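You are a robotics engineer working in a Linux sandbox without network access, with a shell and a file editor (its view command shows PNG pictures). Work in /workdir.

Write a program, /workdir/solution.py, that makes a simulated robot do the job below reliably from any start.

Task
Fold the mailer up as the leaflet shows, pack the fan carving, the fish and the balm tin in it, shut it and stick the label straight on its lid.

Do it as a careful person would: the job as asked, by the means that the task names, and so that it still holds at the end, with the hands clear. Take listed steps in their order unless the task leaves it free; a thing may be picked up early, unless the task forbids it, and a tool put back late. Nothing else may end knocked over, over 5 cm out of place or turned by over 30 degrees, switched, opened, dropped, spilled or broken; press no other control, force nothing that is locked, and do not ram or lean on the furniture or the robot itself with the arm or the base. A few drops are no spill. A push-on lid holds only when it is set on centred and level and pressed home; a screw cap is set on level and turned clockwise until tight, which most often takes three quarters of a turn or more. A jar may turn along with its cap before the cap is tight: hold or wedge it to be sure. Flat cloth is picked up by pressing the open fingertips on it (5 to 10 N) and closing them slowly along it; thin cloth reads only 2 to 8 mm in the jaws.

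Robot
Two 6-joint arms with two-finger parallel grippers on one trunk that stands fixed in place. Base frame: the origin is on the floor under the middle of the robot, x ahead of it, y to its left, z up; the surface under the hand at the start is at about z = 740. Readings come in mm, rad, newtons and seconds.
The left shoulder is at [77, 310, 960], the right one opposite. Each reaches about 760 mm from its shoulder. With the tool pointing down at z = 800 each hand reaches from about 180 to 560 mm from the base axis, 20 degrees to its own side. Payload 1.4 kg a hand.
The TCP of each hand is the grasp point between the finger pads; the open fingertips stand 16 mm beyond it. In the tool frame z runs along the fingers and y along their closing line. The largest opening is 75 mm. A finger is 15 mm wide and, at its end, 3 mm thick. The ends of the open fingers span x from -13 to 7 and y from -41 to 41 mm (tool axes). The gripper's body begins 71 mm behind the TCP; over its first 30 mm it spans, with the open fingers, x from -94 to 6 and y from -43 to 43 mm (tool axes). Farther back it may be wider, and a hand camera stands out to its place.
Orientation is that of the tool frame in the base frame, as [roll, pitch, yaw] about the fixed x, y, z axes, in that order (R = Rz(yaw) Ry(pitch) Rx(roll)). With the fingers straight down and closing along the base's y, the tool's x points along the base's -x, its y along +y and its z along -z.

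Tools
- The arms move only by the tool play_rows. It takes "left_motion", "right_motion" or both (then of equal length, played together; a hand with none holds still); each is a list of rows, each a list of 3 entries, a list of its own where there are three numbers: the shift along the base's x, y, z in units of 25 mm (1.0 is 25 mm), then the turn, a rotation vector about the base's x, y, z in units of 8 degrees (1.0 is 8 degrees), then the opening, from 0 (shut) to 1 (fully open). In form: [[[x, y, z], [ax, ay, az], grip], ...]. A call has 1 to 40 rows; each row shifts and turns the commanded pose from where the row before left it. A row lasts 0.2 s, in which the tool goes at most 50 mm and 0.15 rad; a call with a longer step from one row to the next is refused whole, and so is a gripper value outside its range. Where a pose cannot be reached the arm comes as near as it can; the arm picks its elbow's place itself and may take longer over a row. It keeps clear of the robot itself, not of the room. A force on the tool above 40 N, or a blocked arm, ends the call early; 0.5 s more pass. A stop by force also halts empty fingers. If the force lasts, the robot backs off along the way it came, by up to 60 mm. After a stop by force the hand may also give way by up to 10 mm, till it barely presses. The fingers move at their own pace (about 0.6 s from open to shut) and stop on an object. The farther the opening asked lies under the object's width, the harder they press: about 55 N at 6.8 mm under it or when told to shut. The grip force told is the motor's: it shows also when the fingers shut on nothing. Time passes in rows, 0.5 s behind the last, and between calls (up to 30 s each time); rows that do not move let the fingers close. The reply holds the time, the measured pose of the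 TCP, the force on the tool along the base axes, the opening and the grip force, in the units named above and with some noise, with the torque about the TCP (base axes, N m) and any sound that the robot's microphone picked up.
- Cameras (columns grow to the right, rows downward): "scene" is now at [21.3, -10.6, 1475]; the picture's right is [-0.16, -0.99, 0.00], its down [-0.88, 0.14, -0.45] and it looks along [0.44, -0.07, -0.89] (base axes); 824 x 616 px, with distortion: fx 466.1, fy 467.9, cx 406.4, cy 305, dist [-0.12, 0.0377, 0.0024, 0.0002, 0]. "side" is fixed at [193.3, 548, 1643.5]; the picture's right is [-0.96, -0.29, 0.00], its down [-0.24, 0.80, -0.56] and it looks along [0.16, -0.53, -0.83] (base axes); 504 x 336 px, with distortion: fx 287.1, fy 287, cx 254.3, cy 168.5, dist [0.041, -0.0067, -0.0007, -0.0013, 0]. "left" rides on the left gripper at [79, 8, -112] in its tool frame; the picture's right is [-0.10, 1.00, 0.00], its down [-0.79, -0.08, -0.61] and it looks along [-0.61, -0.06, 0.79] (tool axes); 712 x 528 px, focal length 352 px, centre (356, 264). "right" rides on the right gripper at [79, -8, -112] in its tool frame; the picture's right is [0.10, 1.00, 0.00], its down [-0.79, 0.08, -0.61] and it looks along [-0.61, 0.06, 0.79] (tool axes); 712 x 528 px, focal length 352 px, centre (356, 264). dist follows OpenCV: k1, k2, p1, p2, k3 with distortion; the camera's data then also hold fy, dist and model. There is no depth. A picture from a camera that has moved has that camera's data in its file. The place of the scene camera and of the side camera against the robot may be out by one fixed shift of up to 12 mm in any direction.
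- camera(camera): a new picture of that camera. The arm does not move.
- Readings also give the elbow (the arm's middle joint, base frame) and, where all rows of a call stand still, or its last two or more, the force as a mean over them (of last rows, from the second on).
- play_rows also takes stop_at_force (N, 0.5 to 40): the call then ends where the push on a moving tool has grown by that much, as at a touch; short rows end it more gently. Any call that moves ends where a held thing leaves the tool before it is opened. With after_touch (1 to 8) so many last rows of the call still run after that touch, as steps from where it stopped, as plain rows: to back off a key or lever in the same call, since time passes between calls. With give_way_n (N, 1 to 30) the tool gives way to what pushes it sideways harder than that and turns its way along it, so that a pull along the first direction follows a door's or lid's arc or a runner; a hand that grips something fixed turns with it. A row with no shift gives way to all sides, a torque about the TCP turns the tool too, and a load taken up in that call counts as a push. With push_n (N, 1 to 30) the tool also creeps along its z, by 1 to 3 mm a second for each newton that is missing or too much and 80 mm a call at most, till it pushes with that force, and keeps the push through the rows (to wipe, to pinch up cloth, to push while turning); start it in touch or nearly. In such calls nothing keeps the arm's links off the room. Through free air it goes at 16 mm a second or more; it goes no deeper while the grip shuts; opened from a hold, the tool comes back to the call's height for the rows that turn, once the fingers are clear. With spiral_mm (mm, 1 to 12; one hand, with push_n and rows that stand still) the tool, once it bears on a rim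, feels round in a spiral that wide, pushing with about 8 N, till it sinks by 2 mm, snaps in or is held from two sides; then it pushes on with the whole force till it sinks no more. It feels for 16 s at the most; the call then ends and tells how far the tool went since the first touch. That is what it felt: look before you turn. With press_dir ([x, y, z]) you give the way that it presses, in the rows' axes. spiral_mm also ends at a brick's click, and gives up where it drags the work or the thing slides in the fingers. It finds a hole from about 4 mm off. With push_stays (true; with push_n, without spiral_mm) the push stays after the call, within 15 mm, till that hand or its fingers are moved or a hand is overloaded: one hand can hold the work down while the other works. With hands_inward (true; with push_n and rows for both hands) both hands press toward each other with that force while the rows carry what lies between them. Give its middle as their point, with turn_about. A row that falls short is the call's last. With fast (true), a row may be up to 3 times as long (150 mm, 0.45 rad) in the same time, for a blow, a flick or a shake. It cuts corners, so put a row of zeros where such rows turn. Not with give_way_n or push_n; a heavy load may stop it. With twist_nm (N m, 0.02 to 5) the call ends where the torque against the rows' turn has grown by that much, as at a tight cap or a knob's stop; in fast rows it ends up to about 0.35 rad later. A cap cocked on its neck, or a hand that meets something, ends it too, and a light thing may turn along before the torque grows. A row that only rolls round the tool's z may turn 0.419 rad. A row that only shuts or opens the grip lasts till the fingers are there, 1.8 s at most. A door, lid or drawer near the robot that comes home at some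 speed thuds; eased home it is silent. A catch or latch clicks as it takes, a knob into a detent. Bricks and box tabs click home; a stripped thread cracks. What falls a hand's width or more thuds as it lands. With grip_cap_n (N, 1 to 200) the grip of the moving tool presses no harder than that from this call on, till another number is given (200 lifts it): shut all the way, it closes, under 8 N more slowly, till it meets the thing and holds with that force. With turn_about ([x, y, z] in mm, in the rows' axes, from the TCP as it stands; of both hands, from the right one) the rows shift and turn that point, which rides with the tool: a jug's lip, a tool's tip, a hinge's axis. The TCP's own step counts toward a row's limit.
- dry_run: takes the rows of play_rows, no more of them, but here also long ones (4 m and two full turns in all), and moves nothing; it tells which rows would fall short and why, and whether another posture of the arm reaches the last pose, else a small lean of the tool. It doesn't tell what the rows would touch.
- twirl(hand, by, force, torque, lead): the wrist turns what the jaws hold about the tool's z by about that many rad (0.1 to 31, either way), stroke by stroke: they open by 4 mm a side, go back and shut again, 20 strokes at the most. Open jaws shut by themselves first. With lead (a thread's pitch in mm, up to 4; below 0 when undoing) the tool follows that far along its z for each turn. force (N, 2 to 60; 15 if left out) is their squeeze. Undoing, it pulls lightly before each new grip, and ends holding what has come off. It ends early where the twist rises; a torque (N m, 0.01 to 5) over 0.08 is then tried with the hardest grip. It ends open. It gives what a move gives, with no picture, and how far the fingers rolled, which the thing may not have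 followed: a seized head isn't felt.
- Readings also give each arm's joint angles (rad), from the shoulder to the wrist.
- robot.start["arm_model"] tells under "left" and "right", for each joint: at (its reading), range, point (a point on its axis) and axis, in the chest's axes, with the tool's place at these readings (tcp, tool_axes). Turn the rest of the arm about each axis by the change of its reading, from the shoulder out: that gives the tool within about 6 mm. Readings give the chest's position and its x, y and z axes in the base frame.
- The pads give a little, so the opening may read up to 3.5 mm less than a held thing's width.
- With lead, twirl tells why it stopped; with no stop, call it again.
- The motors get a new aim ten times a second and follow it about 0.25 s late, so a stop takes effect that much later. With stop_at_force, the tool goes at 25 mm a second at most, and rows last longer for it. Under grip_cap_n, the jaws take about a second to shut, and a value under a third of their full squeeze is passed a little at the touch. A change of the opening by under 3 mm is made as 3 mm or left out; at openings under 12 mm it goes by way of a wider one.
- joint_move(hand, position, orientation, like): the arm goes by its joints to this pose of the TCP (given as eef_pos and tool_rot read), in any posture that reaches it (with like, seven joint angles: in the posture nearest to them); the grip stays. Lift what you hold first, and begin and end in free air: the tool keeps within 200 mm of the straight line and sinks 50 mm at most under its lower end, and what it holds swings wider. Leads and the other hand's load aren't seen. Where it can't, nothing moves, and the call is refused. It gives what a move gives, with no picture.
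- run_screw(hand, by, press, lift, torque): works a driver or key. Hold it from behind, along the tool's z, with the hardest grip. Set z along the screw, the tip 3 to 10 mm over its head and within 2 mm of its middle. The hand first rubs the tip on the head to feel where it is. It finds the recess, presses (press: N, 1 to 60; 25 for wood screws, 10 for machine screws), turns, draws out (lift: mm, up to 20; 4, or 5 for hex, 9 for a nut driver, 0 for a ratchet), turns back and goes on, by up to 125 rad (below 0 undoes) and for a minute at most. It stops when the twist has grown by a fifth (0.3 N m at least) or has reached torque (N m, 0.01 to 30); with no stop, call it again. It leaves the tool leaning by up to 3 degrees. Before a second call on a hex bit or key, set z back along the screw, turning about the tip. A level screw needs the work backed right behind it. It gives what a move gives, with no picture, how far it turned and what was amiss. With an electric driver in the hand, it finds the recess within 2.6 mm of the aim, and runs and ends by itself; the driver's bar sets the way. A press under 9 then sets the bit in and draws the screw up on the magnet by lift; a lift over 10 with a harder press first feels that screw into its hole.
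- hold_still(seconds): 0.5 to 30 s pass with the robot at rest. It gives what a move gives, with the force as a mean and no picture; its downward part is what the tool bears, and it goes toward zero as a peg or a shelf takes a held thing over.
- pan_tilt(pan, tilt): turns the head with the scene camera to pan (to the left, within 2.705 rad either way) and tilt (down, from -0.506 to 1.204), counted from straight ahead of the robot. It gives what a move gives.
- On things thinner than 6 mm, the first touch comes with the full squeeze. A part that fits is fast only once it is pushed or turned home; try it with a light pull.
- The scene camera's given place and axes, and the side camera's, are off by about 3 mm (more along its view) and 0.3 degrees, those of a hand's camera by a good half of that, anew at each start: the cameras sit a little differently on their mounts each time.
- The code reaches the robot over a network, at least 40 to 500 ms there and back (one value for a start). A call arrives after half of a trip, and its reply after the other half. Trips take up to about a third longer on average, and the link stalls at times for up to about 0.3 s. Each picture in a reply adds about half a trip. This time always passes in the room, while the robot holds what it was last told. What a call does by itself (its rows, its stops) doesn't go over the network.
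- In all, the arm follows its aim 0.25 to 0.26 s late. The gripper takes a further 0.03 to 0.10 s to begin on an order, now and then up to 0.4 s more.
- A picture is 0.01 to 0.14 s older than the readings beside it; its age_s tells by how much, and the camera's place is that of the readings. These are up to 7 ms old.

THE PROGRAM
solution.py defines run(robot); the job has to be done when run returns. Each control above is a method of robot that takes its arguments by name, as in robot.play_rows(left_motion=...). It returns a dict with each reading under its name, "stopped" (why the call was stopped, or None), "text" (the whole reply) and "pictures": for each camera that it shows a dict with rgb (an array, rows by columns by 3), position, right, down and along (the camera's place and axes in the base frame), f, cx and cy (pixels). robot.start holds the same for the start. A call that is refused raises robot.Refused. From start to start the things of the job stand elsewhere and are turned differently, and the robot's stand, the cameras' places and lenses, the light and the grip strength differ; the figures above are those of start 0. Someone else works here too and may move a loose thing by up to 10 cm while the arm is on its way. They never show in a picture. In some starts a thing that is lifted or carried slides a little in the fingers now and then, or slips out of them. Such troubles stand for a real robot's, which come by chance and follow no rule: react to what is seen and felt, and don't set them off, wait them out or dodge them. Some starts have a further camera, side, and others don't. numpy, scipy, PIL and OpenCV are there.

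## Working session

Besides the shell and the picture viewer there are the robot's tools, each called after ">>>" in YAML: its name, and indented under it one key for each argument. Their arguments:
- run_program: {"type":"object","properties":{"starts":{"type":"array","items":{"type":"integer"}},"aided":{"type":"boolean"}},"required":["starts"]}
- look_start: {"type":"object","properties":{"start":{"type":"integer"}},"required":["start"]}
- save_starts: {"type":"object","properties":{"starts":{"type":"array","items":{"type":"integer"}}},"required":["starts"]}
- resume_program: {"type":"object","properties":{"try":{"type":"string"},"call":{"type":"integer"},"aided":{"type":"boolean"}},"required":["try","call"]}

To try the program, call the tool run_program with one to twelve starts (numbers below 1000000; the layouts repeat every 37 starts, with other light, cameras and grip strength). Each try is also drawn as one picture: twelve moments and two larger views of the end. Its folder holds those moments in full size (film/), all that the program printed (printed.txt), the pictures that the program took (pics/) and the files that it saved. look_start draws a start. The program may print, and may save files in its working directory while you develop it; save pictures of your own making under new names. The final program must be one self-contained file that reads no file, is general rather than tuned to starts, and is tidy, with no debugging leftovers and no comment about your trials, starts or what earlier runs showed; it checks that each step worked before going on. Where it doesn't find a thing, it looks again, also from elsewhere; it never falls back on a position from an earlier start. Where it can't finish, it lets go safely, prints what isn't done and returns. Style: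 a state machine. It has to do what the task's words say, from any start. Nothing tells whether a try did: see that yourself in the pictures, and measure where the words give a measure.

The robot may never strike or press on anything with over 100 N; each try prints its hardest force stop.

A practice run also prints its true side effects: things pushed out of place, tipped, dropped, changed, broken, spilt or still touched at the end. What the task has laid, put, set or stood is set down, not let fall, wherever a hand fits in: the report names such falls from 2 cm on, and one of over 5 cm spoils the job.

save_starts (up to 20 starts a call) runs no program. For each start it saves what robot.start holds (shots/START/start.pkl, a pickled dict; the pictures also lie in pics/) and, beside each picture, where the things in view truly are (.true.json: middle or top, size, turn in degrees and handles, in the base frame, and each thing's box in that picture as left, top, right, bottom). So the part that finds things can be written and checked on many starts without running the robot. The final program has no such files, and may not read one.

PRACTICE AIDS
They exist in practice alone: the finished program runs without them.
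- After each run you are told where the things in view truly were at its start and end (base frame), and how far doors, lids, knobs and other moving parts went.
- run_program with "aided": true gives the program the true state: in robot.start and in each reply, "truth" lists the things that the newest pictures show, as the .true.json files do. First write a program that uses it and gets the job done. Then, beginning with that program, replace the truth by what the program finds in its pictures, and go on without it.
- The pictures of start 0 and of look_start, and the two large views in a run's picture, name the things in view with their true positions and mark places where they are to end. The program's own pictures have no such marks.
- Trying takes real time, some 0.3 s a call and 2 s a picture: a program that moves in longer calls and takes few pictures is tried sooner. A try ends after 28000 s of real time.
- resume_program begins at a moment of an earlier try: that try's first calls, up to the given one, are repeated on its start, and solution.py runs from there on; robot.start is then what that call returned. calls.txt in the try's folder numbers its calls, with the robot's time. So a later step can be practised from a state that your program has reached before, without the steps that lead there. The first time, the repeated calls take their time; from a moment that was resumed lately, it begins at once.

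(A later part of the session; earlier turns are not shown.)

```bash
cd /workdir && cat dev/debug.py dev/full.py mk.py sm.sh f.sh lk.sh
```

```text
# ======== development harness
import pickle, os, time, traceback, glob
np.set_printoptions(precision=1, suppress=True, linewidth=220)
_out=open('out.txt','w')
import builtins
def note(*a): builtins.print(*[round(x,1) if isinstance(x,(float,np.floating)) else x for x in a],file=_out,flush=True)
SHORT={'front wall':'F','back wall':'B','lid':'L','outer wall':'o','wall top':'t','inner wall':'i','front ear':'fe','back ear':'be','lid wing':'w','tuck flap':'T'}
def short(n):
    n=n[7:]
    for s in('left ','right '):
        if n.startswith(s): return s[0].upper()+SHORT.get(n[len(s):],n[len(s):])
    return SHORT.get(n,n)
class Spy:
    def __init__(s,r,n=0): s._r=r; s.n=n; s.start=r.start; s.Refused=r.Refused; s.T={}; s.now={}; s.clock=0; s.see(r.start); s.log=[]
    def see(s,rep):
        s.now={**({} if 'left_eef_pos' in rep else s.now),**{t['name']:t for t in rep.get('truth') or []}}; s.T.update(s.now); s.clock=rep.get('clock',s.clock)
    def __getattr__(s,k):
        f=getattr(s._r,k)
        def g(**kw):
            s.n+=1; rep=f(**kw); s.text=rep['text']
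            if k!='dry_run': s.see(rep)
            if rep.get('stopped'): note('  STOP',s.n,rep['stopped'])
            snd={x:rep[x] for x in rep if 'sound' in x or 'heard' in x}
            if snd: note('  SOUND',s.n,snd)
            elif any(w in rep['text'] for w in ('click','thud','crack')): note('  TEXT',s.n,[l for l in rep['text'].split('\n') if any(w in l for w in ('click','thud','crack'))])
            if k=='camera':
                c=kw['camera'];p=rep['pictures'][c];cv2.imwrite(f'c{s.n:03d}_{c}.png',p['rgb'][:,:,::-1]);rep=dict(rep,cam=dict({x:v for x,v in p.items() if x!='rgb'},name=c))
            if k!='dry_run': s.log.append((s.n,k,{x:v for x,v in rep.items() if x!='pictures'}))
            return rep
        return g
HIDE=[]
def angles(T): return ' '.join(f"{short(n)}={t['now']:.0f}" for n,t in sorted(T.items()) if 'now' in t and abs(t['now'])>0.5 and short(n) not in HIDE)
def hide_sides(): HIDE.extend(a+b for a in 'LR' for b in ('o','t','i','fe','be'))
def show(hand,tag=''):
    m=SPY.T.get('mailer',{})
    note(SPY.n,tag,hand.name[0],'t%.0f'%SPY.clock,'at',hand.where(),'miss',hand.miss(),'F',hand.force,'p%.0f'%np.degrees(np.arctan2(*(hand.chain.true_tcp(hand.joints)[1][[0,2],2]*[1,-1]))),'gap',hand.gap,*(['sq',hand.squeeze] if tag=='press_side' else []),'|',m.get('centre'),m.get('yaw'),m.get('tilt'),angles(SPY.now))
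def snap(c='scene'):
    SPY.camera(camera=c); note(SPY.n,'pic',c,angles(SPY.now))
PIV={'mailer':(0,0),'mailer right outer wall':(0,-98.3),'mailer left outer wall':(0,98.3),'mailer back wall':(61.5,0),'mailer front wall':(-61.5,0)}
def raw_true():
    T=SPY.now if any(n in SPY.now for n in PIV) else {'mailer':SPY.T['mailer']}
    A=np.array([complex(*v) for n,v in PIV.items() if n in T]);B=np.array([complex(*T[n].get('pivot',T[n]['centre'])[:2]) for n in PIV if n in T])
    r=((B-B.mean())*np.conj(A-A.mean())).sum()+sum(3000*(np.exp(1j*np.radians(T[n]['yaw']+90)) if n=='mailer' else complex(*T[n]['axis'][:2])/(-1j*complex(*v)/abs(complex(*v)))) for n,v in PIV.items() if n in T);r/=abs(r);c=B.mean()-r*A.mean()
    return Frame(c.real,c.imag,np.degrees(np.angle(r)))
def true_box(job):
    t=raw_true();a,b=[Frame(*f) for f in job.dbg]
    return Frame(*b.world(a.local(t.origin))[:2],t.yaw-a.yaw+b.yaw)
def save(job,tag):
    for o in (job,*job.hands): o.robot=None
    d=dict(job.__dict__);H=[{k:v for k,v in dict(h.__dict__,chain=h.chain.__dict__).items() if k!='other'} for h in job.hands]
    for k in('left','right','hands'):d.pop(k)
    enc=lambda d:{k:(('Frame',v.x,v.y,v.yaw) if isinstance(v,Frame) else v) for k,v in d.items()}
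    pickle.dump((enc(d),[enc(h) for h in H]),open(f'state_{SPY.n}.pkl','wb'));note('== saved',SPY.n,tag,'t%.0f'%SPY.clock)
    for o in (job,*job.hands): o.robot=SPY
def load(job,blob):
    d,H=pickle.loads(blob)
    dec=lambda d:{k:(Frame(*v[1:]) if isinstance(v,tuple) and v and isinstance(v[0],str) and v[0]=='Frame' else v) for k,v in d.items()}
    job.__dict__.update(dec(d))
    for h,x in zip(job.hands,H): h.chain.__dict__.update(x.pop('chain'));h.__dict__.update(dec(x))
    for o in (job,*job.hands): o.robot=SPY
from scipy.spatial import cKDTree
def _hexa(a,b,n):
    (x0,x1,y0,y1,z0),(X0,X1,Y0,Y1,z1)=a,b
    g=np.stack(np.meshgrid(*[np.linspace(0,1,k) for k in n],indexing='ij'),-1).reshape(-1,3);g=g[((g==0)|(g==1)).any(1)];i,j,k=g.T
    return np.c_[(x0+(x1-x0)*i)*(1-k)+(X0+(X1-X0)*i)*k,(y0+(y1-y0)*j)*(1-k)+(Y0+(Y1-Y0)*j)*k,z0+(z1-z0)*k]
_FING=_hexa((-9.5,5.5,0,3,16),(-90,5.5,0,22,-58),(12,2,16));_FING=np.r_[_FING,_hexa((-90,5.5,0,22,-58),(-90,5.5,0,22,-71),(10,3,2))]
_BODY=np.r_[_hexa((-94,6,-43,43,-71),(-94,6,-43,43,-88),(10,9,2)),[(-44+33*cos(a),33*sin(a),z) for a in range(0,360,30) for z in range(-90,-170,-15)]]
_BALL=unit(np.random.default_rng(0).normal(size=(60,3)))
def cloud(h,joints,gap):
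    tcp,ax=h.chain.true_tcp(joints);f=_FING+[0,gap/2,0]
    cam=np.r_[_BALL[:30]*16+[79,8*h.side,-112],np.linspace([0,0,-112],[79,8*h.side,-112],8)]
    P,S=h.chain.links(joints+h.chain.offsets)[:2];P=P+h.chain.shift
    parts=dict(finger=np.r_[f,f*[1,-1,1]]@ax.T+tcp,body=_BODY@ax.T+tcp,cam=cam@ax.T+tcp,block=np.r_[_BALL*36+P[4]+S[4]*58,_BALL*30+P[4]*.6+P[3]*.4+S[4]*40],wrist=np.r_[_BALL*40+P[4],_BALL*42+P[3],_BALL*35+P[3]*.75+P[2]*.25])
    return np.concatenate(list(parts.values())),np.repeat(list(parts),[len(v) for v in parts.values()])
WORLD={}
def box_dist(P,fr,lo,hi):
    q=fr.local(P);d=np.maximum(lo-q,q-hi);return np.where(d.max(1)>0,np.linalg.norm(np.maximum(d,0),axis=1),d.max(1))
LONG={'front wall':'front','back wall':'back','outer wall':'outer','wall top':'top','inner wall':'inner','lid wing':'wing','tuck flap':'tuck','lid flap':'tuck'}
def true_angles(T=None):
    A={}
    for n,t in (T or SPY.T).items():
        if 'now' in t:
            n=n[7:]
            for a,b in LONG.items(): n=n.replace(a,b)
            A[n]=t['now']
    return A
def _fill(o):
    o=np.array(o,np.float32);g=np.stack(np.meshgrid(*[np.linspace(a,b,int((b-a)/5)+2) for a,b in zip(o.min(0),o.max(0))]),-1).reshape(-1,2)
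    g=np.r_[g[[cv2.pointPolygonTest(o,tuple(map(float,p)),True)>-0.1 for p in g]],o];return np.c_[g,g[:,0]*0]
_PAN={n:_fill(p[3]) for n,p in PANELS.items() if n!='floor'}
def card_cloud():
    ps=fold(true_box(JOB),true_angles());return np.concatenate([p@ps[n][0].T+ps[n][1] for n,p in _PAN.items()]),np.repeat(list(_PAN),[len(p) for p in _PAN.values()])
_play=Hand.play
def play(h,steps,other=(),**o):
    Q,qn=cloud(h.other,h.other.joints,h.other.gap);tree=cKDTree(Q);best={}
    if WORLD and 'mailer' in SPY.now: C,cn=card_cloud();ct=cKDTree(C)
    else: ct=None
    for k,(j,g,_) in enumerate(steps):
        P,pn=cloud(h,j,g);d,i=tree.query(P,distance_upper_bound=40);m=d.argmin()
        c={'hand':(d[m],k,pn[m],qn[min(i[m],len(qn)-1)])}
        for n,b in WORLD.items(): d=box_dist(P,*b);c[n]=(d.min(),k,pn[d.argmin()])
        d=np.where(pn!='finger',P[:,2]-TABLE,99);c['table']=(d.min(),k,pn[d.argmin()])
        if ct: far=np.linalg.norm(P-P[np.r_[0,len(_FING)]].mean(0),axis=1)>np.hypot(62,g/2);d,i=ct.query(P[far],distance_upper_bound=20);m=d.argmin();c['card']=(d[m]+7,k,pn[far][m],cn[min(i[m],len(cn)-1)])
        for n,v in c.items(): best[n]=min(best.get(n,v),v)
    for n,v in best.items():
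        if v[0]<(7.9 if n=="card" else 12) and not(other and n=='hand'): note('  NEAR',SPY.n+2,h.name,n,'%.0f'%v[0],'step %d/%d'%(v[1],len(steps)),*v[2:])
    _play(h,steps,other,**o)
Hand.play=play
def set_world(job):
    a,b=[Frame(*f) for f in job.dbg];T=job.__dict__.setdefault('things',THINGS)
    fr=lambda n:Frame(*b.world(a.local(T[n]['centre']))[:2],T[n]['yaw']+90)
    if 'label' in T: WORLD['feeder']=fr('label'),np.array([-20,-59,0]),np.array([100,59,75]);WORLD['label']=fr('label'),np.array([-45,-30,72]),np.array([45,30,76])
    if 'fish' in T: WORLD['tray']=fr('fish'),np.array([-125,-65,0]),np.array([125,65,9])
import sys
def caller():
    f=sys._getframe(2)
    while f.f_code.co_name in('go','park','w','pinch'): f=f.f_back
    return f.f_code.co_name
def logged(name):
    f=getattr(Hand,name)
    def w(h,*a,**k):
        try: f(h,*a,**k)
        finally:
            if h.stance and caller() not in QUIET: show(h,caller()+('*' if name!='sweep' else ''))
    setattr(Hand,name,w)
QUIET=('survey','find_blank')
for _n in('sweep','fly','carry'): logged(_n)
_can=Hand.can_play
def can(h,plans,lean=0):
    ok=_can(h,plans,lean)
    if not ok: note('  SHORT',SPY.n,h.name,'lean',lean,SPY.text[:230].replace('\n',' '))
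    return ok
Hand.can_play=can
_refine=Edges.refine
def refine(e,a):
    r=_refine(e,a);SHARES.append(round(r*100));return r
Edges.refine=refine;SHARES=[]
def record(job,n,tag,old):
    b=true_box(job)
    SPY.log.append((n,'loc',dict(tag=tag,box=(b.x,b.y,b.yaw),old=(old.x,old.y,old.yaw),folds=dict(job.folds),now=true_angles(SPY.now),all=true_angles(),truth=dict(SPY.T),fresh=list(SPY.now),dbg=job.dbg,scene_pose=job.scene_pose,
        hands=[dict(joints=h.joints,gap=h.gap,tcp=h.tcp,axes=h.axes,chain=pickle.loads(pickle.dumps(h.chain.__dict__))) for h in job.hands])))
_locate=Bench.locate
def locate(job,*h):
    old=job.box;SHARES.clear();n=SPY.n+1
    try: return _locate(job,*h)
    finally:
        b=job.box;t=true_box(job) if SPY.T else b
        note(n,'LOC %.0f %.0f %.0f'%(b.x,b.y,b.yaw),'moved',old.local(b.origin)[:2],'err',np.r_[t.local(b.origin)[:2],b.yaw-t.yaw],SHARES,'BADLOC'*(not b.near(t,4,1.5)))
        if SPY.T: record(job,n,job.state,old)
Bench.locate=locate
_fit=Bench.fit
def fit(job,sights,groups,**k):
    _fit(job,sights,groups,**k);A=true_angles();N=true_angles(SPY.now)
    note(SPY.n,'FIT',*['%s=%.0f/%.0f%s%s;'%(n,job.folds[n],A.get(n,-1),'?'*(n not in N),' BADFIT'*bool(n in N and abs(N[n]-job.folds[n])>6)) for g in groups for n in g])
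Bench.fit=fit
_match=match_thing
def match_thing(view,name,near,ground,*a):
    s,f=_match(view,name,near,ground,*a);t=true_thing(JOB,name) if name in SPY.T else f
    note(SPY.n,'SEE',name,'%.2f'%s,'at %.0f %.0f %.0f'%(f.x,f.y,f.yaw),'err',np.r_[t.local(f.origin)[:2],(f.yaw-t.yaw+180)%360-180],'?'*(name not in SPY.now));return s,f
def print(*a):
    import builtins;builtins.print(*a);note('!!',*a)
def true_thing(job,n):
    a,b=[Frame(*f) for f in job.dbg];t=SPY.T[n];return Frame(*b.world(a.local(t['centre']))[:2],t['yaw']+90)
def thing(n):
    if n in SPY.T: t=SPY.T[n];b=true_box(JOB);f=true_thing(JOB,n);note('   THING',n,b.local(f.origin)[:2],'yaw',f.yaw-b.yaw,'tilt',t['tilt'],t['foot_top_z'],'?'*(n not in SPY.now))
STOP_AT=None;experiment=None
def run(robot):
    global SPY,JOB,START,THINGS
    START,RESUME_N,RESUME,THINGS=None,0,None,{}
    if RESUMES:
        st=robot.start if 'left_eef_pos' in robot.start else robot.hold_still(seconds=0.5)
        START,RESUME_N,RESUME,THINGS=min(RESUMES,key=lambda r:abs(pickle.loads(r[2])[0].get('clock',0)-st['clock']))
        RESUME_N+=st is not robot.start
    SPY=Spy(robot,RESUME_N)
    if RESUMES: SPY.start=st;SPY.see(st)
    JOB=job=Job(SPY);job.state='find_blank'
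    if RESUME: load(job,RESUME);SPY.T={**job.T,**SPY.T};set_world(job)
    else: job.things=dict(SPY.T)
    try:
        if experiment: experiment(job,*job.hands)
        while job.state and job.state!=STOP_AT:
            if job.setbacks>MAX_SETBACKS: note('!! too many');break
            nxt=job.advance(getattr(job,job.state))
            if job.state=='find_blank' and SPY.T: job.dbg=[(f.x,f.y,f.yaw) for f in (raw_true(),job.box)];set_world(job)
            for n in {'check_packing':GOODS,'press_label':['label']}.get(job.state,()): thing(n)
            job.state=nxt and nxt.__name__;job.clock=SPY.clock;job.T=SPY.T;save(job,'-> %s'%job.state)
    except Exception: note('!! '+'\n'.join(l[:150] for l in traceback.format_exc().split('\n') if '^^' not in l)[-700:]);snap()
    pickle.dump(SPY.log,open('log.pkl','wb'))
MAX_SETBACKS=2

#!/usr/bin/env python3
# mk.py experiment [run:start:call ...]
import sys,glob,json
s=''.join(open(f).read() for f in sorted(glob.glob('/workdir/src/*.py')))+open('/workdir/dev/debug.py').read()
s+='RESUMES=[\n'
for a in sys.argv[2:]:
    r,st,c=map(int,a.split(':'));f=f'/workdir/runs/{r:03d}_start{st}/state_{c}.pkl'
    tj=json.load(open(glob.glob(f'/workdir/shots/{st%37}/pics/*scene.true.json')[0]));tj=tj if isinstance(tj,list) else tj['things']
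    s+=f"({st},{c},{open(f,'rb').read()!r},{ {t['name']:t for t in tj if not t['name'].startswith('mailer')}!r}),\n"
s+=']\n'
for e in sys.argv[1].split('+'): s+=open(f'/workdir/dev/{e}.py').read()
compile(s,'s','exec');open('/workdir/solution.py','w').write(s)
#!/bin/bash
date; for d in runs/$1_*; do echo "== $d $(grep saved $d/out.txt | tail -1)"; grep -E "^!!|BAD|THING|STOP" $d/out.txt | grep -v "left the tool\|^!! Setback" | cut -c1-150; [ -n "$2" ] && (grep -E "FIT" $d/out.txt | sed 's/^[0-9]* FIT //;s/right /R/g;s/left /L/g;s/ront //g;s/ack e/e/g;s/nner//g;s/ear//g' | tr -d '\n'; echo); done
#!/bin/bash
# f.sh run start from to [drop-regex] [width]
./l.sh $1 $2 $3 $4 300 | sed -E "s/ (${5:-XX})=[-0-9]+//g; s/ t[0-9]+ / /; /SEE/! s/\.[0-9]?//g" | cut -c1-${6:-135}
#!/bin/bash
# lk.sh run : condensed lock traces
for d in runs/$1_*; do echo "== $d"; grep -E " lock_side |click" $d/out.txt | python3 -c "
import sys,re
o=''
for l in sys.stdin:
    if 'click' in l: o+=' CLICK'; continue
    m=re.match(r'(\d+) lock_side (.) t\d+ at \[(.*?)\] miss \[(.*?)\] F \[(.*?)\] p(\S+) gap (\S+) \| (.*)',l)
    if not m: continue
    s=m[2].upper();u,w,z=map(float,m[3].split());F=float(m[5].split()[2]);g=float(m[7])
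    a=lambda k:(re.search(s+k+r'=(-?\d+)',m[8]) or [0,'?'])[1]
    if z>60: print(m[1],s,o,'end',a('o'),a('t'),a('i'));o=''
    elif z<24: o+=' z%.0fw%.0fF%.0ft%s'%(z,w,F,a('t'))
    else: o+=' g%.0f'%g
" | cut -c1-250; done
```

```bash
cd /workdir && ./mk.py full && python3 dev/fake.py 2>&1 | tail -3
```

```text
(89, 125) {'w': 50, 'z': 52, 'finger': 1, 'u': 5, 'roll': 3, 'pitch': 42, 'gap': 59}
(89, 155) {'w': 68, 'z': 32, 'finger': 1, 'u': 5, 'roll': 3, 'pitch': 42, 'gap': 34}
(45, 85) {'w': 123, 'z': 97, 'finger': 1, 'u': -5, 'roll': 50, 'pitch': 15, 'gap': 33}
```

>>> run_program:
  starts: [3,8,12,17,19,20,22,23,26,31,0,21]
  aided: true

```text
start 3: the program ran to its end; ended at 759 s after 714 calls; force stops 1, the hardest at 40 N; side effects: none; picture: runs/083_start3/film.png
truly, at the start (base frame, mm): mailer middle [340.0, -166.0, 741.0], turned -89.0 degrees; fan carving middle [553.0, 155.0, 757.0], turned -93.0 degrees; mailer inside top [344.0, -166.0, 743.0], turned -89.0 degrees; fish middle [473.0, 160.0, 757.0], turned -93.0 degrees; balm tin middle [393.0, 164.0, 757.0], turned -93.0 degrees; label middle [462.0, -485.0, 815.0], turned -90.0 degrees; mailer right outer wall middle [342.0, -301.0, 741.0], turned to 0.0 degrees (shut 90.0, open 0.0); mailer front wall middle [242.0, -168.0, 741.0], turned to 0.0 degrees (shut 90.0, open 0.0); mailer right front ear middle [245.0, -291.0, 741.0], turned to -0.0 degrees (shut 90.0, open 0.0); mailer back wall middle [438.0, -165.0, 741.0], turned to -0.0 degrees (shut 90.0, open 0.0); mailer right wall top middle [343.0, -341.0, 741.0], turned to 0.0 degrees (shut 90.0, open 0.0); mailer right back ear middle [439.0, -288.0, 741.0], turned to 0.0 degrees (shut 90.0, open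 0.0); yellow duster middle [308.0, 316.0, 758.0], its own corners [[218.0, 354.0, 741.0], [199.0, 309.0, 741.0], [398.0, 315.0, 741.0], [348.0, 385.0, 743.0]], 31% lying open; mailer right inner wall middle [343.0, -381.0, 741.0], turned to 0.0 degrees (shut 90.0, open 0.0); mailer left outer wall middle [338.0, -31.0, 741.0], turned to 0.0 degrees (shut 90.0, open 0.0); mailer left front ear middle [241.0, -45.0, 741.0], turned to -0.0 degrees (shut 90.0, open 0.0)
truly, at the end (base frame, mm): mailer middle [274.0, -400.0, 741.0], turned -48.0 degrees; fan carving middle [293.0, -406.0, 751.0], turned 43.0 degrees; mailer inside top [277.0, -397.0, 743.0], turned -48.0 degrees; fish middle [255.0, -358.0, 751.0], turned 33.0 degrees; balm tin middle [369.0, -122.0, 748.0], turned -88.0 degrees; label middle [462.0, -485.0, 815.0], turned -90.0 degrees; mailer left back ear middle [235.0, -307.0, 776.0], turned to 89.6 degrees (shut 90.0, open 0.0); mailer left lid wing middle [239.0, -277.0, 874.0], turned to 1.8 degrees (shut 90.0, open 0.0); mailer tuck flap middle [313.0, -364.0, 967.0], turned to 1.1 degrees (shut 90.0, open 0.0); mailer left outer wall middle [208.0, -327.0, 778.0], turned to 89.7 degrees (shut 90.0, open 0.0); mailer left wall top middle [210.0, -329.0, 815.0], turned to 84.3 degrees (shut 90.0, open 0.0); mailer left inner wall middle [213.0, -332.0, 779.0], turned to 95.1 degrees (shut 90.0, open 0.0); mailer lid middle [317.0, -361.0, 874.0], turned to 1.5 degrees (shut 90.0, open 0.0); mailer right lid wing middle [394.0, -446.0, 874.0], turned to 0.0 degrees (shut 90.0, open 0.0); mailer right wall top middle [338.0, -470.0, 815.0], turned to 88.6 degrees (shut 90.0, open 0.0); mailer back wall middle [319.0, -359.0, 778.0], turned to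 91.0 degrees (shut 90.0, open 0.0)
truly, parts that move: mailer right outer wall turns from 90 (shut) to 0 (open) degrees: 0 at the start, 0 to 90.4 on the way, 89.6 at the end; mailer front wall turns from 90 (shut) to 0 (open) degrees: 0 at the start, 0 to 89.5 on the way, 89.5 at the end; mailer right front ear turns from 90 (shut) to 0 (open) degrees: -0 at the start, -0 to 172 on the way, 89.5 at the end; mailer back wall turns from 90 (shut) to 0 (open) degrees: -0 at the start, -0 to 92.2 on the way, 91 at the end; mailer right wall top turns from 90 (shut) to 0 (open) degrees: 0 at the start, -0.2 to 90.3 on the way, 88.6 at the end; mailer right back ear turns from 90 (shut) to 0 (open) degrees: 0 at the start, 0 to 171.1 on the way, 89.6 at the end; mailer right inner wall turns from 90 (shut) to 0 (open) degrees: 0 at the start, 0 to 139.6 on the way, 90.5 at the end; mailer left outer wall turns from 90 (shut) to 0 (open) degrees: 0 at the start, 0 to 90.4 on the way, 89.7 at the end
Setback in pack: stopped in row 5 (left hand): the force on the tool passed its limit at 40 N (the readings are from after the stop); the commanded pose is now the measured one
Setback in pack: the side of the box is not between the fingers
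Setback in pack: the side of the box is not between the fingers

start 8: the program ran to its end; ended at 1040 s after 786 calls; force stops 0; side effects: none; picture: runs/083_start8/film.png
truly, at the start (base frame, mm): mailer middle [290.0, -20.0, 741.0], turned -90.0 degrees; fan carving middle [503.0, 315.0, 757.0], turned -90.0 degrees; mailer inside top [294.0, -20.0, 743.0], turned -90.0 degrees; fish middle [423.0, 316.0, 757.0], turned -90.0 degrees; balm tin middle [343.0, 314.0, 757.0], turned -90.0 degrees; label middle [409.0, -338.0, 815.0], turned -89.0 degrees; mailer right outer wall middle [290.0, -155.0, 741.0], turned to 0.0 degrees (shut 90.0, open 0.0); mailer right back ear middle [387.0, -142.0, 741.0], turned to 0.0 degrees (shut 90.0, open 0.0); mailer back wall middle [388.0, -20.0, 741.0], turned to -0.0 degrees (shut 90.0, open 0.0); mailer right wall top middle [290.0, -195.0, 741.0], turned to 0.0 degrees (shut 90.0, open 0.0); mailer left inner wall middle [290.0, 194.0, 741.0], turned to 0.0 degrees (shut 90.0, open 0.0); mailer right front ear middle [193.0, -143.0, 741.0], turned to -0.0 degrees (shut 90.0, open 0.0); mailer right inner wall middle [290.0, -234.0, 741.0], turned to 0.0 degrees (shut 90.0, open 0.0); mailer left wall top middle [290.0, 155.0, 741.0], turned to 0.0 degrees (shut 90.0, open 0.0); mailer front wall middle [192.0, -20.0, 741.0], turned to 0.0 degrees (shut 90.0, open 0.0); mailer right lid wing middle [485.0, -134.0, 741.0], turned to 0.0 degrees (shut 90.0, open 0.0)
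truly, at the end (base frame, mm): mailer middle [357.0, 39.0, 741.0], turned -92.0 degrees; fan carving middle [364.0, 10.0, 751.0], turned -6.0 degrees; mailer inside top [361.0, 39.0, 743.0], turned -92.0 degrees; fish middle [365.0, 61.0, 751.0], turned -5.0 degrees; balm tin middle [370.0, 112.0, 768.0], turned 178.0 degrees; label middle [366.0, 17.0, 815.0], turned -92.0 degrees; yellow duster middle [258.0, 466.0, 758.0], its own corners [[168.0, 504.0, 741.0], [149.0, 459.0, 741.0], [348.0, 465.0, 741.0], [298.0, 535.0, 743.0]], 31% lying open; label feeder middle [447.0, -337.0, 777.0], turned -89.0 degrees; blue duster middle [483.0, 474.0, 755.0], its own corners [[460.0, 467.0, 746.0], [415.0, 442.0, 741.0], [594.0, 446.0, 741.0], [590.0, 570.0, 741.0]], 35% lying open; order board middle [423.0, 315.0, 744.0], turned -90.0 degrees; mailer left wall top middle [361.0, 134.0, 815.0], turned to 85.2 degrees (shut 90.0, open 0.0); green t-shirt middle [608.0, -509.0, 784.0], its own corners (two of the hem, then the upper outer ends) [[600.0, -416.0, 743.0], [627.0, -520.0, 742.0], [479.0, -429.0, 752.0], [667.0, -441.0, 741.0]], the middle of its top edge [576.0, -620.0, 744.0], 12% lying open; mailer left front ear middle [327.0, 136.0, 777.0], turned to 89.6 degrees (shut 90.0, open 0.0); mailer left outer wall middle [361.0, 138.0, 778.0], turned to 89.6 degrees (shut 90.0, open 0.0); mailer left inner wall middle [361.0, 131.0, 779.0], turned to 94.2 degrees (shut 90.0, open 0.0); mailer left lid wing middle [362.0, 124.0, 785.0], turned to 94.0 degrees (shut 90.0, open 0.0)
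truly, parts that move: mailer right outer wall turns from 90 (shut) to 0 (open) degrees: 0 at the start, 0 to 90.4 on the way, 89.6 at the end; mailer right back ear turns from 90 (shut) to 0 (open) degrees: 0 at the start, 0 to 172 on the way, 89.6 at the end; mailer back wall turns from 90 (shut) to 0 (open) degrees: -0 at the start, -0 to 92.2 on the way, 90.7 at the end; mailer right wall top turns from 90 (shut) to 0 (open) degrees: 0 at the start, -0.6 to 89.6 on the way, 87.6 at the end; mailer left inner wall turns from 90 (shut) to 0 (open) degrees: 0 at the start, 0 to 140.7 on the way, 94.2 at the end; mailer right front ear turns from 90 (shut) to 0 (open) degrees: -0 at the start, -0 to 172 on the way, 89.6 at the end; mailer right inner wall turns from 90 (shut) to 0 (open) degrees: 0 at the start, 0 to 141 on the way, 91.8 at the end; mailer left wall top turns from 90 (shut) to 0 (open) degrees: 0 at the start, -0.8 to 90.5 on the way, 85.2 at the end
Setback in shut_lid: the lid does not stay shut
The mailer is packed, shut and labelled.

start 12: the program ran to its end; ended at 844 s after 693 calls; force stops 0; side effects: none; picture: runs/083_start12/film.png
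truly, at the start (base frame, mm): mailer middle [424.0, -69.0, 741.0], turned -104.0 degrees; fan carving middle [600.0, 265.0, 757.0], turned -90.0 degrees; mailer inside top [428.0, -70.0, 743.0], turned -104.0 degrees; fish middle [520.0, 266.0, 757.0], turned -90.0 degrees; balm tin middle [440.0, 265.0, 757.0], turned -90.0 degrees; label middle [512.0, -383.0, 815.0], turned -96.0 degrees; yellow duster middle [358.0, 416.0, 758.0], its own corners [[268.0, 454.0, 741.0], [249.0, 409.0, 741.0], [448.0, 415.0, 741.0], [398.0, 485.0, 743.0]], 31% lying open; mailer right inner wall middle [374.0, -277.0, 741.0], turned to 0.0 degrees (shut 90.0, open 0.0); mailer right wall top middle [383.0, -239.0, 741.0], turned to 0.0 degrees (shut 90.0, open 0.0); label feeder middle [550.0, -387.0, 777.0], turned -96.0 degrees; mailer right outer wall middle [392.0, -200.0, 741.0], turned to 0.0 degrees (shut 90.0, open 0.0); mailer right front ear middle [301.0, -166.0, 741.0], turned to -0.0 degrees (shut 90.0, open 0.0); blue duster middle [583.0, 424.0, 755.0], its own corners [[560.0, 417.0, 746.0], [515.0, 392.0, 741.0], [694.0, 396.0, 741.0], [690.0, 520.0, 741.0]], 35% lying open; mailer right back ear middle [489.0, -211.0, 741.0], turned to 0.0 degrees (shut 90.0, open 0.0); order board middle [520.0, 265.0, 744.0], turned -90.0 degrees
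truly, at the end (base frame, mm): mailer middle [264.0, -296.0, 741.0], turned -61.0 degrees; fan carving middle [287.0, -312.0, 751.0], turned 22.0 degrees; mailer inside top [267.0, -294.0, 743.0], turned -61.0 degrees; fish middle [255.0, -253.0, 751.0], turned 20.0 degrees; balm tin middle [337.0, -24.0, 748.0], turned -89.0 degrees; label middle [512.0, -383.0, 815.0], turned -96.0 degrees; mailer right lid wing middle [381.0, -362.0, 874.0], turned to 0.0 degrees (shut 90.0, open 0.0); mailer right wall top middle [309.0, -379.0, 815.0], turned to 90.0 degrees (shut 90.0, open 0.0); mailer right front ear middle [279.0, -395.0, 777.0], turned to 89.6 degrees (shut 90.0, open 0.0); mailer right outer wall middle [311.0, -382.0, 778.0], turned to 89.6 degrees (shut 90.0, open 0.0); mailer right inner wall middle [307.0, -376.0, 779.0], turned to 89.4 degrees (shut 90.0, open 0.0); mailer right back ear middle [339.0, -363.0, 777.0], turned to 89.6 degrees (shut 90.0, open 0.0); yellow duster middle [358.0, 416.0, 758.0], its own corners [[268.0, 454.0, 741.0], [249.0, 409.0, 741.0], [448.0, 415.0, 741.0], [398.0, 485.0, 743.0]], 31% lying open; mailer lid middle [327.0, -261.0, 874.0], turned to -10.5 degrees (shut 90.0, open 0.0); mailer tuck flap middle [341.0, -254.0, 965.0], turned to 0.2 degrees (shut 90.0, open 0.0); mailer front wall middle [210.0, -325.0, 778.0], turned to 89.9 degrees (shut 90.0, open 0.0)
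truly, parts that move: mailer right inner wall turns from 90 (shut) to 0 (open) degrees: 0 at the start, 0 to 139.7 on the way, 89.4 at the end; mailer right wall top turns from 90 (shut) to 0 (open) degrees: 0 at the start, 0 to 91.5 on the way, 90 at the end; mailer right outer wall turns from 90 (shut) to 0 (open) degrees: 0 at the start, -0.1 to 90.4 on the way, 89.6 at the end; mailer right front ear turns from 90 (shut) to 0 (open) degrees: -0 at the start, -0 to 172 on the way, 89.6 at the end; mailer right back ear turns from 90 (shut) to 0 (open) degrees: 0 at the start, 0 to 172 on the way, 89.6 at the end; mailer left inner wall turns from 90 (shut) to 0 (open) degrees: 0 at the start, -0.1 to 136.5 on the way, 94 at the end; mailer front wall turns from 90 (shut) to 0 (open) degrees: 0 at the start, 0 to 91 on the way, 89.9 at the end; mailer left front ear turns from 90 (shut) to 0 (open) degrees: -0 at the start, -0 to 172 on the way, 89.7 at the end
Setback in check_packing: the mailer is not in sight
Setback in recover: the mailer is not in sight
Setback in check_packing: the mailer is not in sight

start 17: the program ran to its end; ended at 699 s after 628 calls; force stops 1, the hardest at 40 N; side effects: none; picture: runs/083_start17/film.png
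truly, at the start (base frame, mm): mailer middle [350.0, -71.0, 741.0], turned -56.0 degrees; fan carving middle [609.0, 252.0, 757.0], turned -95.0 degrees; mailer inside top [354.0, -69.0, 743.0], turned -56.0 degrees; fish middle [529.0, 260.0, 757.0], turned -95.0 degrees; balm tin middle [449.0, 265.0, 757.0], turned -95.0 degrees; label middle [509.0, -395.0, 815.0], turned -85.0 degrees; mailer front wall middle [270.0, -127.0, 741.0], turned to 0.0 degrees (shut 90.0, open 0.0); mailer right front ear middle [340.0, -227.0, 741.0], turned to -0.0 degrees (shut 90.0, open 0.0); mailer right outer wall middle [427.0, -183.0, 741.0], turned to 0.0 degrees (shut 90.0, open 0.0); mailer left front ear middle [201.0, -25.0, 741.0], turned to -0.0 degrees (shut 90.0, open 0.0); yellow duster middle [358.0, 416.0, 758.0], its own corners [[268.0, 454.0, 741.0], [249.0, 409.0, 741.0], [448.0, 415.0, 741.0], [398.0, 485.0, 743.0]], 31% lying open; mailer right wall top middle [449.0, -216.0, 741.0], turned to 0.0 degrees (shut 90.0, open 0.0); mailer back wall middle [431.0, -16.0, 741.0], turned to -0.0 degrees (shut 90.0, open 0.0); mailer left outer wall middle [274.0, 40.0, 741.0], turned to 0.0 degrees (shut 90.0, open 0.0); mailer right back ear middle [499.0, -118.0, 741.0], turned to 0.0 degrees (shut 90.0, open 0.0); mailer right inner wall middle [471.0, -248.0, 741.0], turned to 0.0 degrees (shut 90.0, open 0.0)
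truly, at the end (base frame, mm): mailer middle [346.0, -50.0, 741.0], turned -91.0 degrees; fan carving middle [632.0, 160.0, 754.0], turned -97.0 degrees; mailer inside top [350.0, -50.0, 743.0], turned -91.0 degrees; fish middle [529.0, 260.0, 757.0], turned -95.0 degrees; balm tin middle [449.0, 265.0, 757.0], turned -95.0 degrees; label middle [509.0, -395.0, 815.0], turned -85.0 degrees; order board middle [529.0, 259.0, 744.0], turned -95.0 degrees; blue duster middle [583.0, 424.0, 755.0], its own corners [[560.0, 417.0, 746.0], [515.0, 392.0, 741.0], [694.0, 396.0, 741.0], [690.0, 520.0, 741.0]], 35% lying open; mailer left lid wing middle [411.0, 64.0, 875.0], turned to -0.1 degrees (shut 90.0, open 0.0); mailer left back ear middle [381.0, 45.0, 777.0], turned to 89.6 degrees (shut 90.0, open 0.0); label feeder middle [547.0, -392.0, 777.0], turned -85.0 degrees; mailer right lid wing middle [408.0, -165.0, 875.0], turned to 0.0 degrees (shut 90.0, open 0.0); mailer leaflet middle [824.0, -40.0, 873.0], turned -90.0 degrees; mailer left outer wall middle [347.0, 49.0, 778.0], turned to 89.6 degrees (shut 90.0, open 0.0); mailer left wall top middle [347.0, 46.0, 815.0], turned to 85.7 degrees (shut 90.0, open 0.0); yellow duster middle [358.0, 416.0, 758.0], its own corners [[268.0, 454.0, 741.0], [249.0, 409.0, 741.0], [448.0, 415.0, 741.0], [398.0, 485.0, 743.0]], 31% lying open
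truly, parts that move: mailer front wall turns from 90 (shut) to 0 (open) degrees: 0 at the start, 0 to 90.4 on the way, 89.9 at the end; mailer right front ear turns from 90 (shut) to 0 (open) degrees: -0 at the start, -0 to 172 on the way, 89.6 at the end; mailer right outer wall turns from 90 (shut) to 0 (open) degrees: 0 at the start, -0.1 to 90.4 on the way, 89.6 at the end; mailer left front ear turns from 90 (shut) to 0 (open) degrees: -0 at the start, -0 to 172 on the way, 89.6 at the end; mailer right wall top turns from 90 (shut) to 0 (open) degrees: 0 at the start, -0.3 to 91.3 on the way, 90.9 at the end; mailer back wall turns from 90 (shut) to 0 (open) degrees: -0 at the start, -0 to 92.2 on the way, 89.5 at the end; mailer left outer wall turns from 90 (shut) to 0 (open) degrees: 0 at the start, -0.1 to 90.4 on the way, 89.6 at the end; mailer right back ear turns from 90 (shut) to 0 (open) degrees: 0 at the start, 0 to 172 on the way, 89.6 at the end
Setback in square_blank: stopped in row 1 (right hand): the force on the tool passed its limit at 40 N (the readings are from after the stop); the commanded pose is now the measured one
Setback in pack: the fan carving is not between the fingers
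Setback in pack: the fan carving is not between the fingers

start 19: the program ran to its end; ended at 1186 s after 1026 calls; force stops 1, the hardest at 43 N; side effects: none; picture: runs/083_start19/film.png
truly, at the start (base frame, mm): mailer middle [247.0, 30.0, 741.0], turned -69.0 degrees; fan carving middle [523.0, 326.0, 757.0], turned -103.0 degrees; mailer inside top [251.0, 31.0, 743.0], turned -69.0 degrees; fish middle [446.0, 345.0, 757.0], turned -103.0 degrees; balm tin middle [367.0, 363.0, 757.0], turned -103.0 degrees; label middle [411.0, -269.0, 815.0], turned -77.0 degrees; mailer left lid wing middle [388.0, 206.0, 741.0], turned to 0.0 degrees (shut 90.0, open 0.0); mailer back wall middle [339.0, 65.0, 741.0], turned to -0.0 degrees (shut 90.0, open 0.0); mailer left back ear middle [294.0, 179.0, 741.0], turned to 0.0 degrees (shut 90.0, open 0.0); mailer right outer wall middle [295.0, -96.0, 741.0], turned to 0.0 degrees (shut 90.0, open 0.0); mailer front wall middle [155.0, -5.0, 741.0], turned to 0.0 degrees (shut 90.0, open 0.0); mailer right back ear middle [381.0, -50.0, 741.0], turned to 0.0 degrees (shut 90.0, open 0.0); order board middle [445.0, 344.0, 744.0], turned -103.0 degrees; mailer right front ear middle [200.0, -119.0, 741.0], turned to -0.0 degrees (shut 90.0, open 0.0); mailer right wall top middle [309.0, -134.0, 741.0], turned to 0.0 degrees (shut 90.0, open 0.0); mailer left outer wall middle [199.0, 156.0, 741.0], turned to 0.0 degrees (shut 90.0, open 0.0)
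truly, at the end (base frame, mm): mailer middle [366.0, 35.0, 741.0], turned -90.0 degrees; fan carving middle [377.0, -3.0, 751.0], turned -9.0 degrees; mailer inside top [370.0, 35.0, 743.0], turned -90.0 degrees; fish middle [380.0, 39.0, 751.0], turned 4.0 degrees; balm tin middle [371.0, 78.0, 751.0], turned -105.0 degrees; label middle [411.0, -269.0, 815.0], turned -77.0 degrees; mailer lid middle [367.0, 35.0, 812.0], turned to 91.5 degrees (shut 90.0, open 0.0); mailer right wall top middle [366.0, -60.0, 815.0], turned to 88.6 degrees (shut 90.0, open 0.0); mailer front wall middle [305.0, 35.0, 778.0], turned to 89.4 degrees (shut 90.0, open 0.0); mailer tuck flap middle [308.0, 35.0, 777.0], turned to 88.1 degrees (shut 90.0, open 0.0); mailer right lid wing middle [368.0, -46.0, 786.0], turned to 103.1 degrees (shut 90.0, open 0.0); mailer left wall top middle [367.0, 130.0, 815.0], turned to 81.5 degrees (shut 90.0, open 0.0); mailer left lid wing middle [368.0, 106.0, 790.0], turned to 126.2 degrees (shut 90.0, open 0.0); mailer right front ear middle [332.0, -60.0, 777.0], turned to 89.6 degrees (shut 90.0, open 0.0); mailer right inner wall middle [366.0, -57.0, 779.0], turned to 90.8 degrees (shut 90.0, open 0.0); mailer right outer wall middle [366.0, -64.0, 778.0], turned to 89.6 degrees (shut 90.0, open 0.0)
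truly, parts that move: mailer left lid wing turns from 90 (shut) to 0 (open) degrees: 0 at the start, 0 to 172 on the way, 126.2 at the end; mailer back wall turns from 90 (shut) to 0 (open) degrees: -0 at the start, -0 to 92.2 on the way, 91 at the end; mailer left back ear turns from 90 (shut) to 0 (open) degrees: 0 at the start, 0 to 171.4 on the way, 89.6 at the end; mailer right outer wall turns from 90 (shut) to 0 (open) degrees: 0 at the start, 0 to 90.4 on the way, 89.6 at the end; mailer front wall turns from 90 (shut) to 0 (open) degrees: 0 at the start, 0 to 90.4 on the way, 89.4 at the end; mailer right back ear turns from 90 (shut) to 0 (open) degrees: 0 at the start, 0 to 170.6 on the way, 89.6 at the end; mailer right front ear turns from 90 (shut) to 0 (open) degrees: -0 at the start, -0 to 172 on the way, 89.6 at the end; mailer right wall top turns from 90 (shut) to 0 (open) degrees: 0 at the start, -1.2 to 90.8 on the way, 88.6 at the end
Setback in pack: stopped in row 4 (left hand): the force on the tool passed its limit at 43 N (the readings are from after the stop); the commanded pose is now the measured one
Setback in shut_lid: the lid does not stay shut
Setback in stick_label: the label is not in the fingers

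start 20: the program ran to its end; ended at 904 s after 661 calls; force stops 1, the hardest at 40 N; side effects: none; picture: runs/083_start20/film.png
truly, at the start (base frame, mm): mailer middle [320.0, -172.0, 741.0], turned -90.0 degrees; fan carving middle [550.0, 165.0, 757.0], turned -90.0 degrees; mailer inside top [324.0, -172.0, 743.0], turned -90.0 degrees; fish middle [470.0, 166.0, 757.0], turned -90.0 degrees; balm tin middle [390.0, 165.0, 757.0], turned -90.0 degrees; label middle [463.0, -490.0, 815.0], turned -98.0 degrees; mailer right outer wall middle [321.0, -307.0, 741.0], turned to 0.0 degrees (shut 90.0, open 0.0); yellow duster middle [308.0, 316.0, 758.0], its own corners [[218.0, 354.0, 741.0], [199.0, 309.0, 741.0], [398.0, 315.0, 741.0], [348.0, 385.0, 743.0]], 31% lying open; mailer right back ear middle [417.0, -294.0, 741.0], turned to 0.0 degrees (shut 90.0, open 0.0); mailer right wall top middle [321.0, -347.0, 741.0], turned to 0.0 degrees (shut 90.0, open 0.0); mailer back wall middle [418.0, -171.0, 741.0], turned to -0.0 degrees (shut 90.0, open 0.0); mailer right inner wall middle [321.0, -386.0, 741.0], turned to 0.0 degrees (shut 90.0, open 0.0); mailer right front ear middle [224.0, -295.0, 741.0], turned to -0.0 degrees (shut 90.0, open 0.0); mailer front wall middle [222.0, -172.0, 741.0], turned to 0.0 degrees (shut 90.0, open 0.0); mailer right lid wing middle [515.0, -285.0, 741.0], turned to 0.0 degrees (shut 90.0, open 0.0); mailer lid middle [515.0, -171.0, 741.0], turned to -0.0 degrees (shut 90.0, open 0.0)
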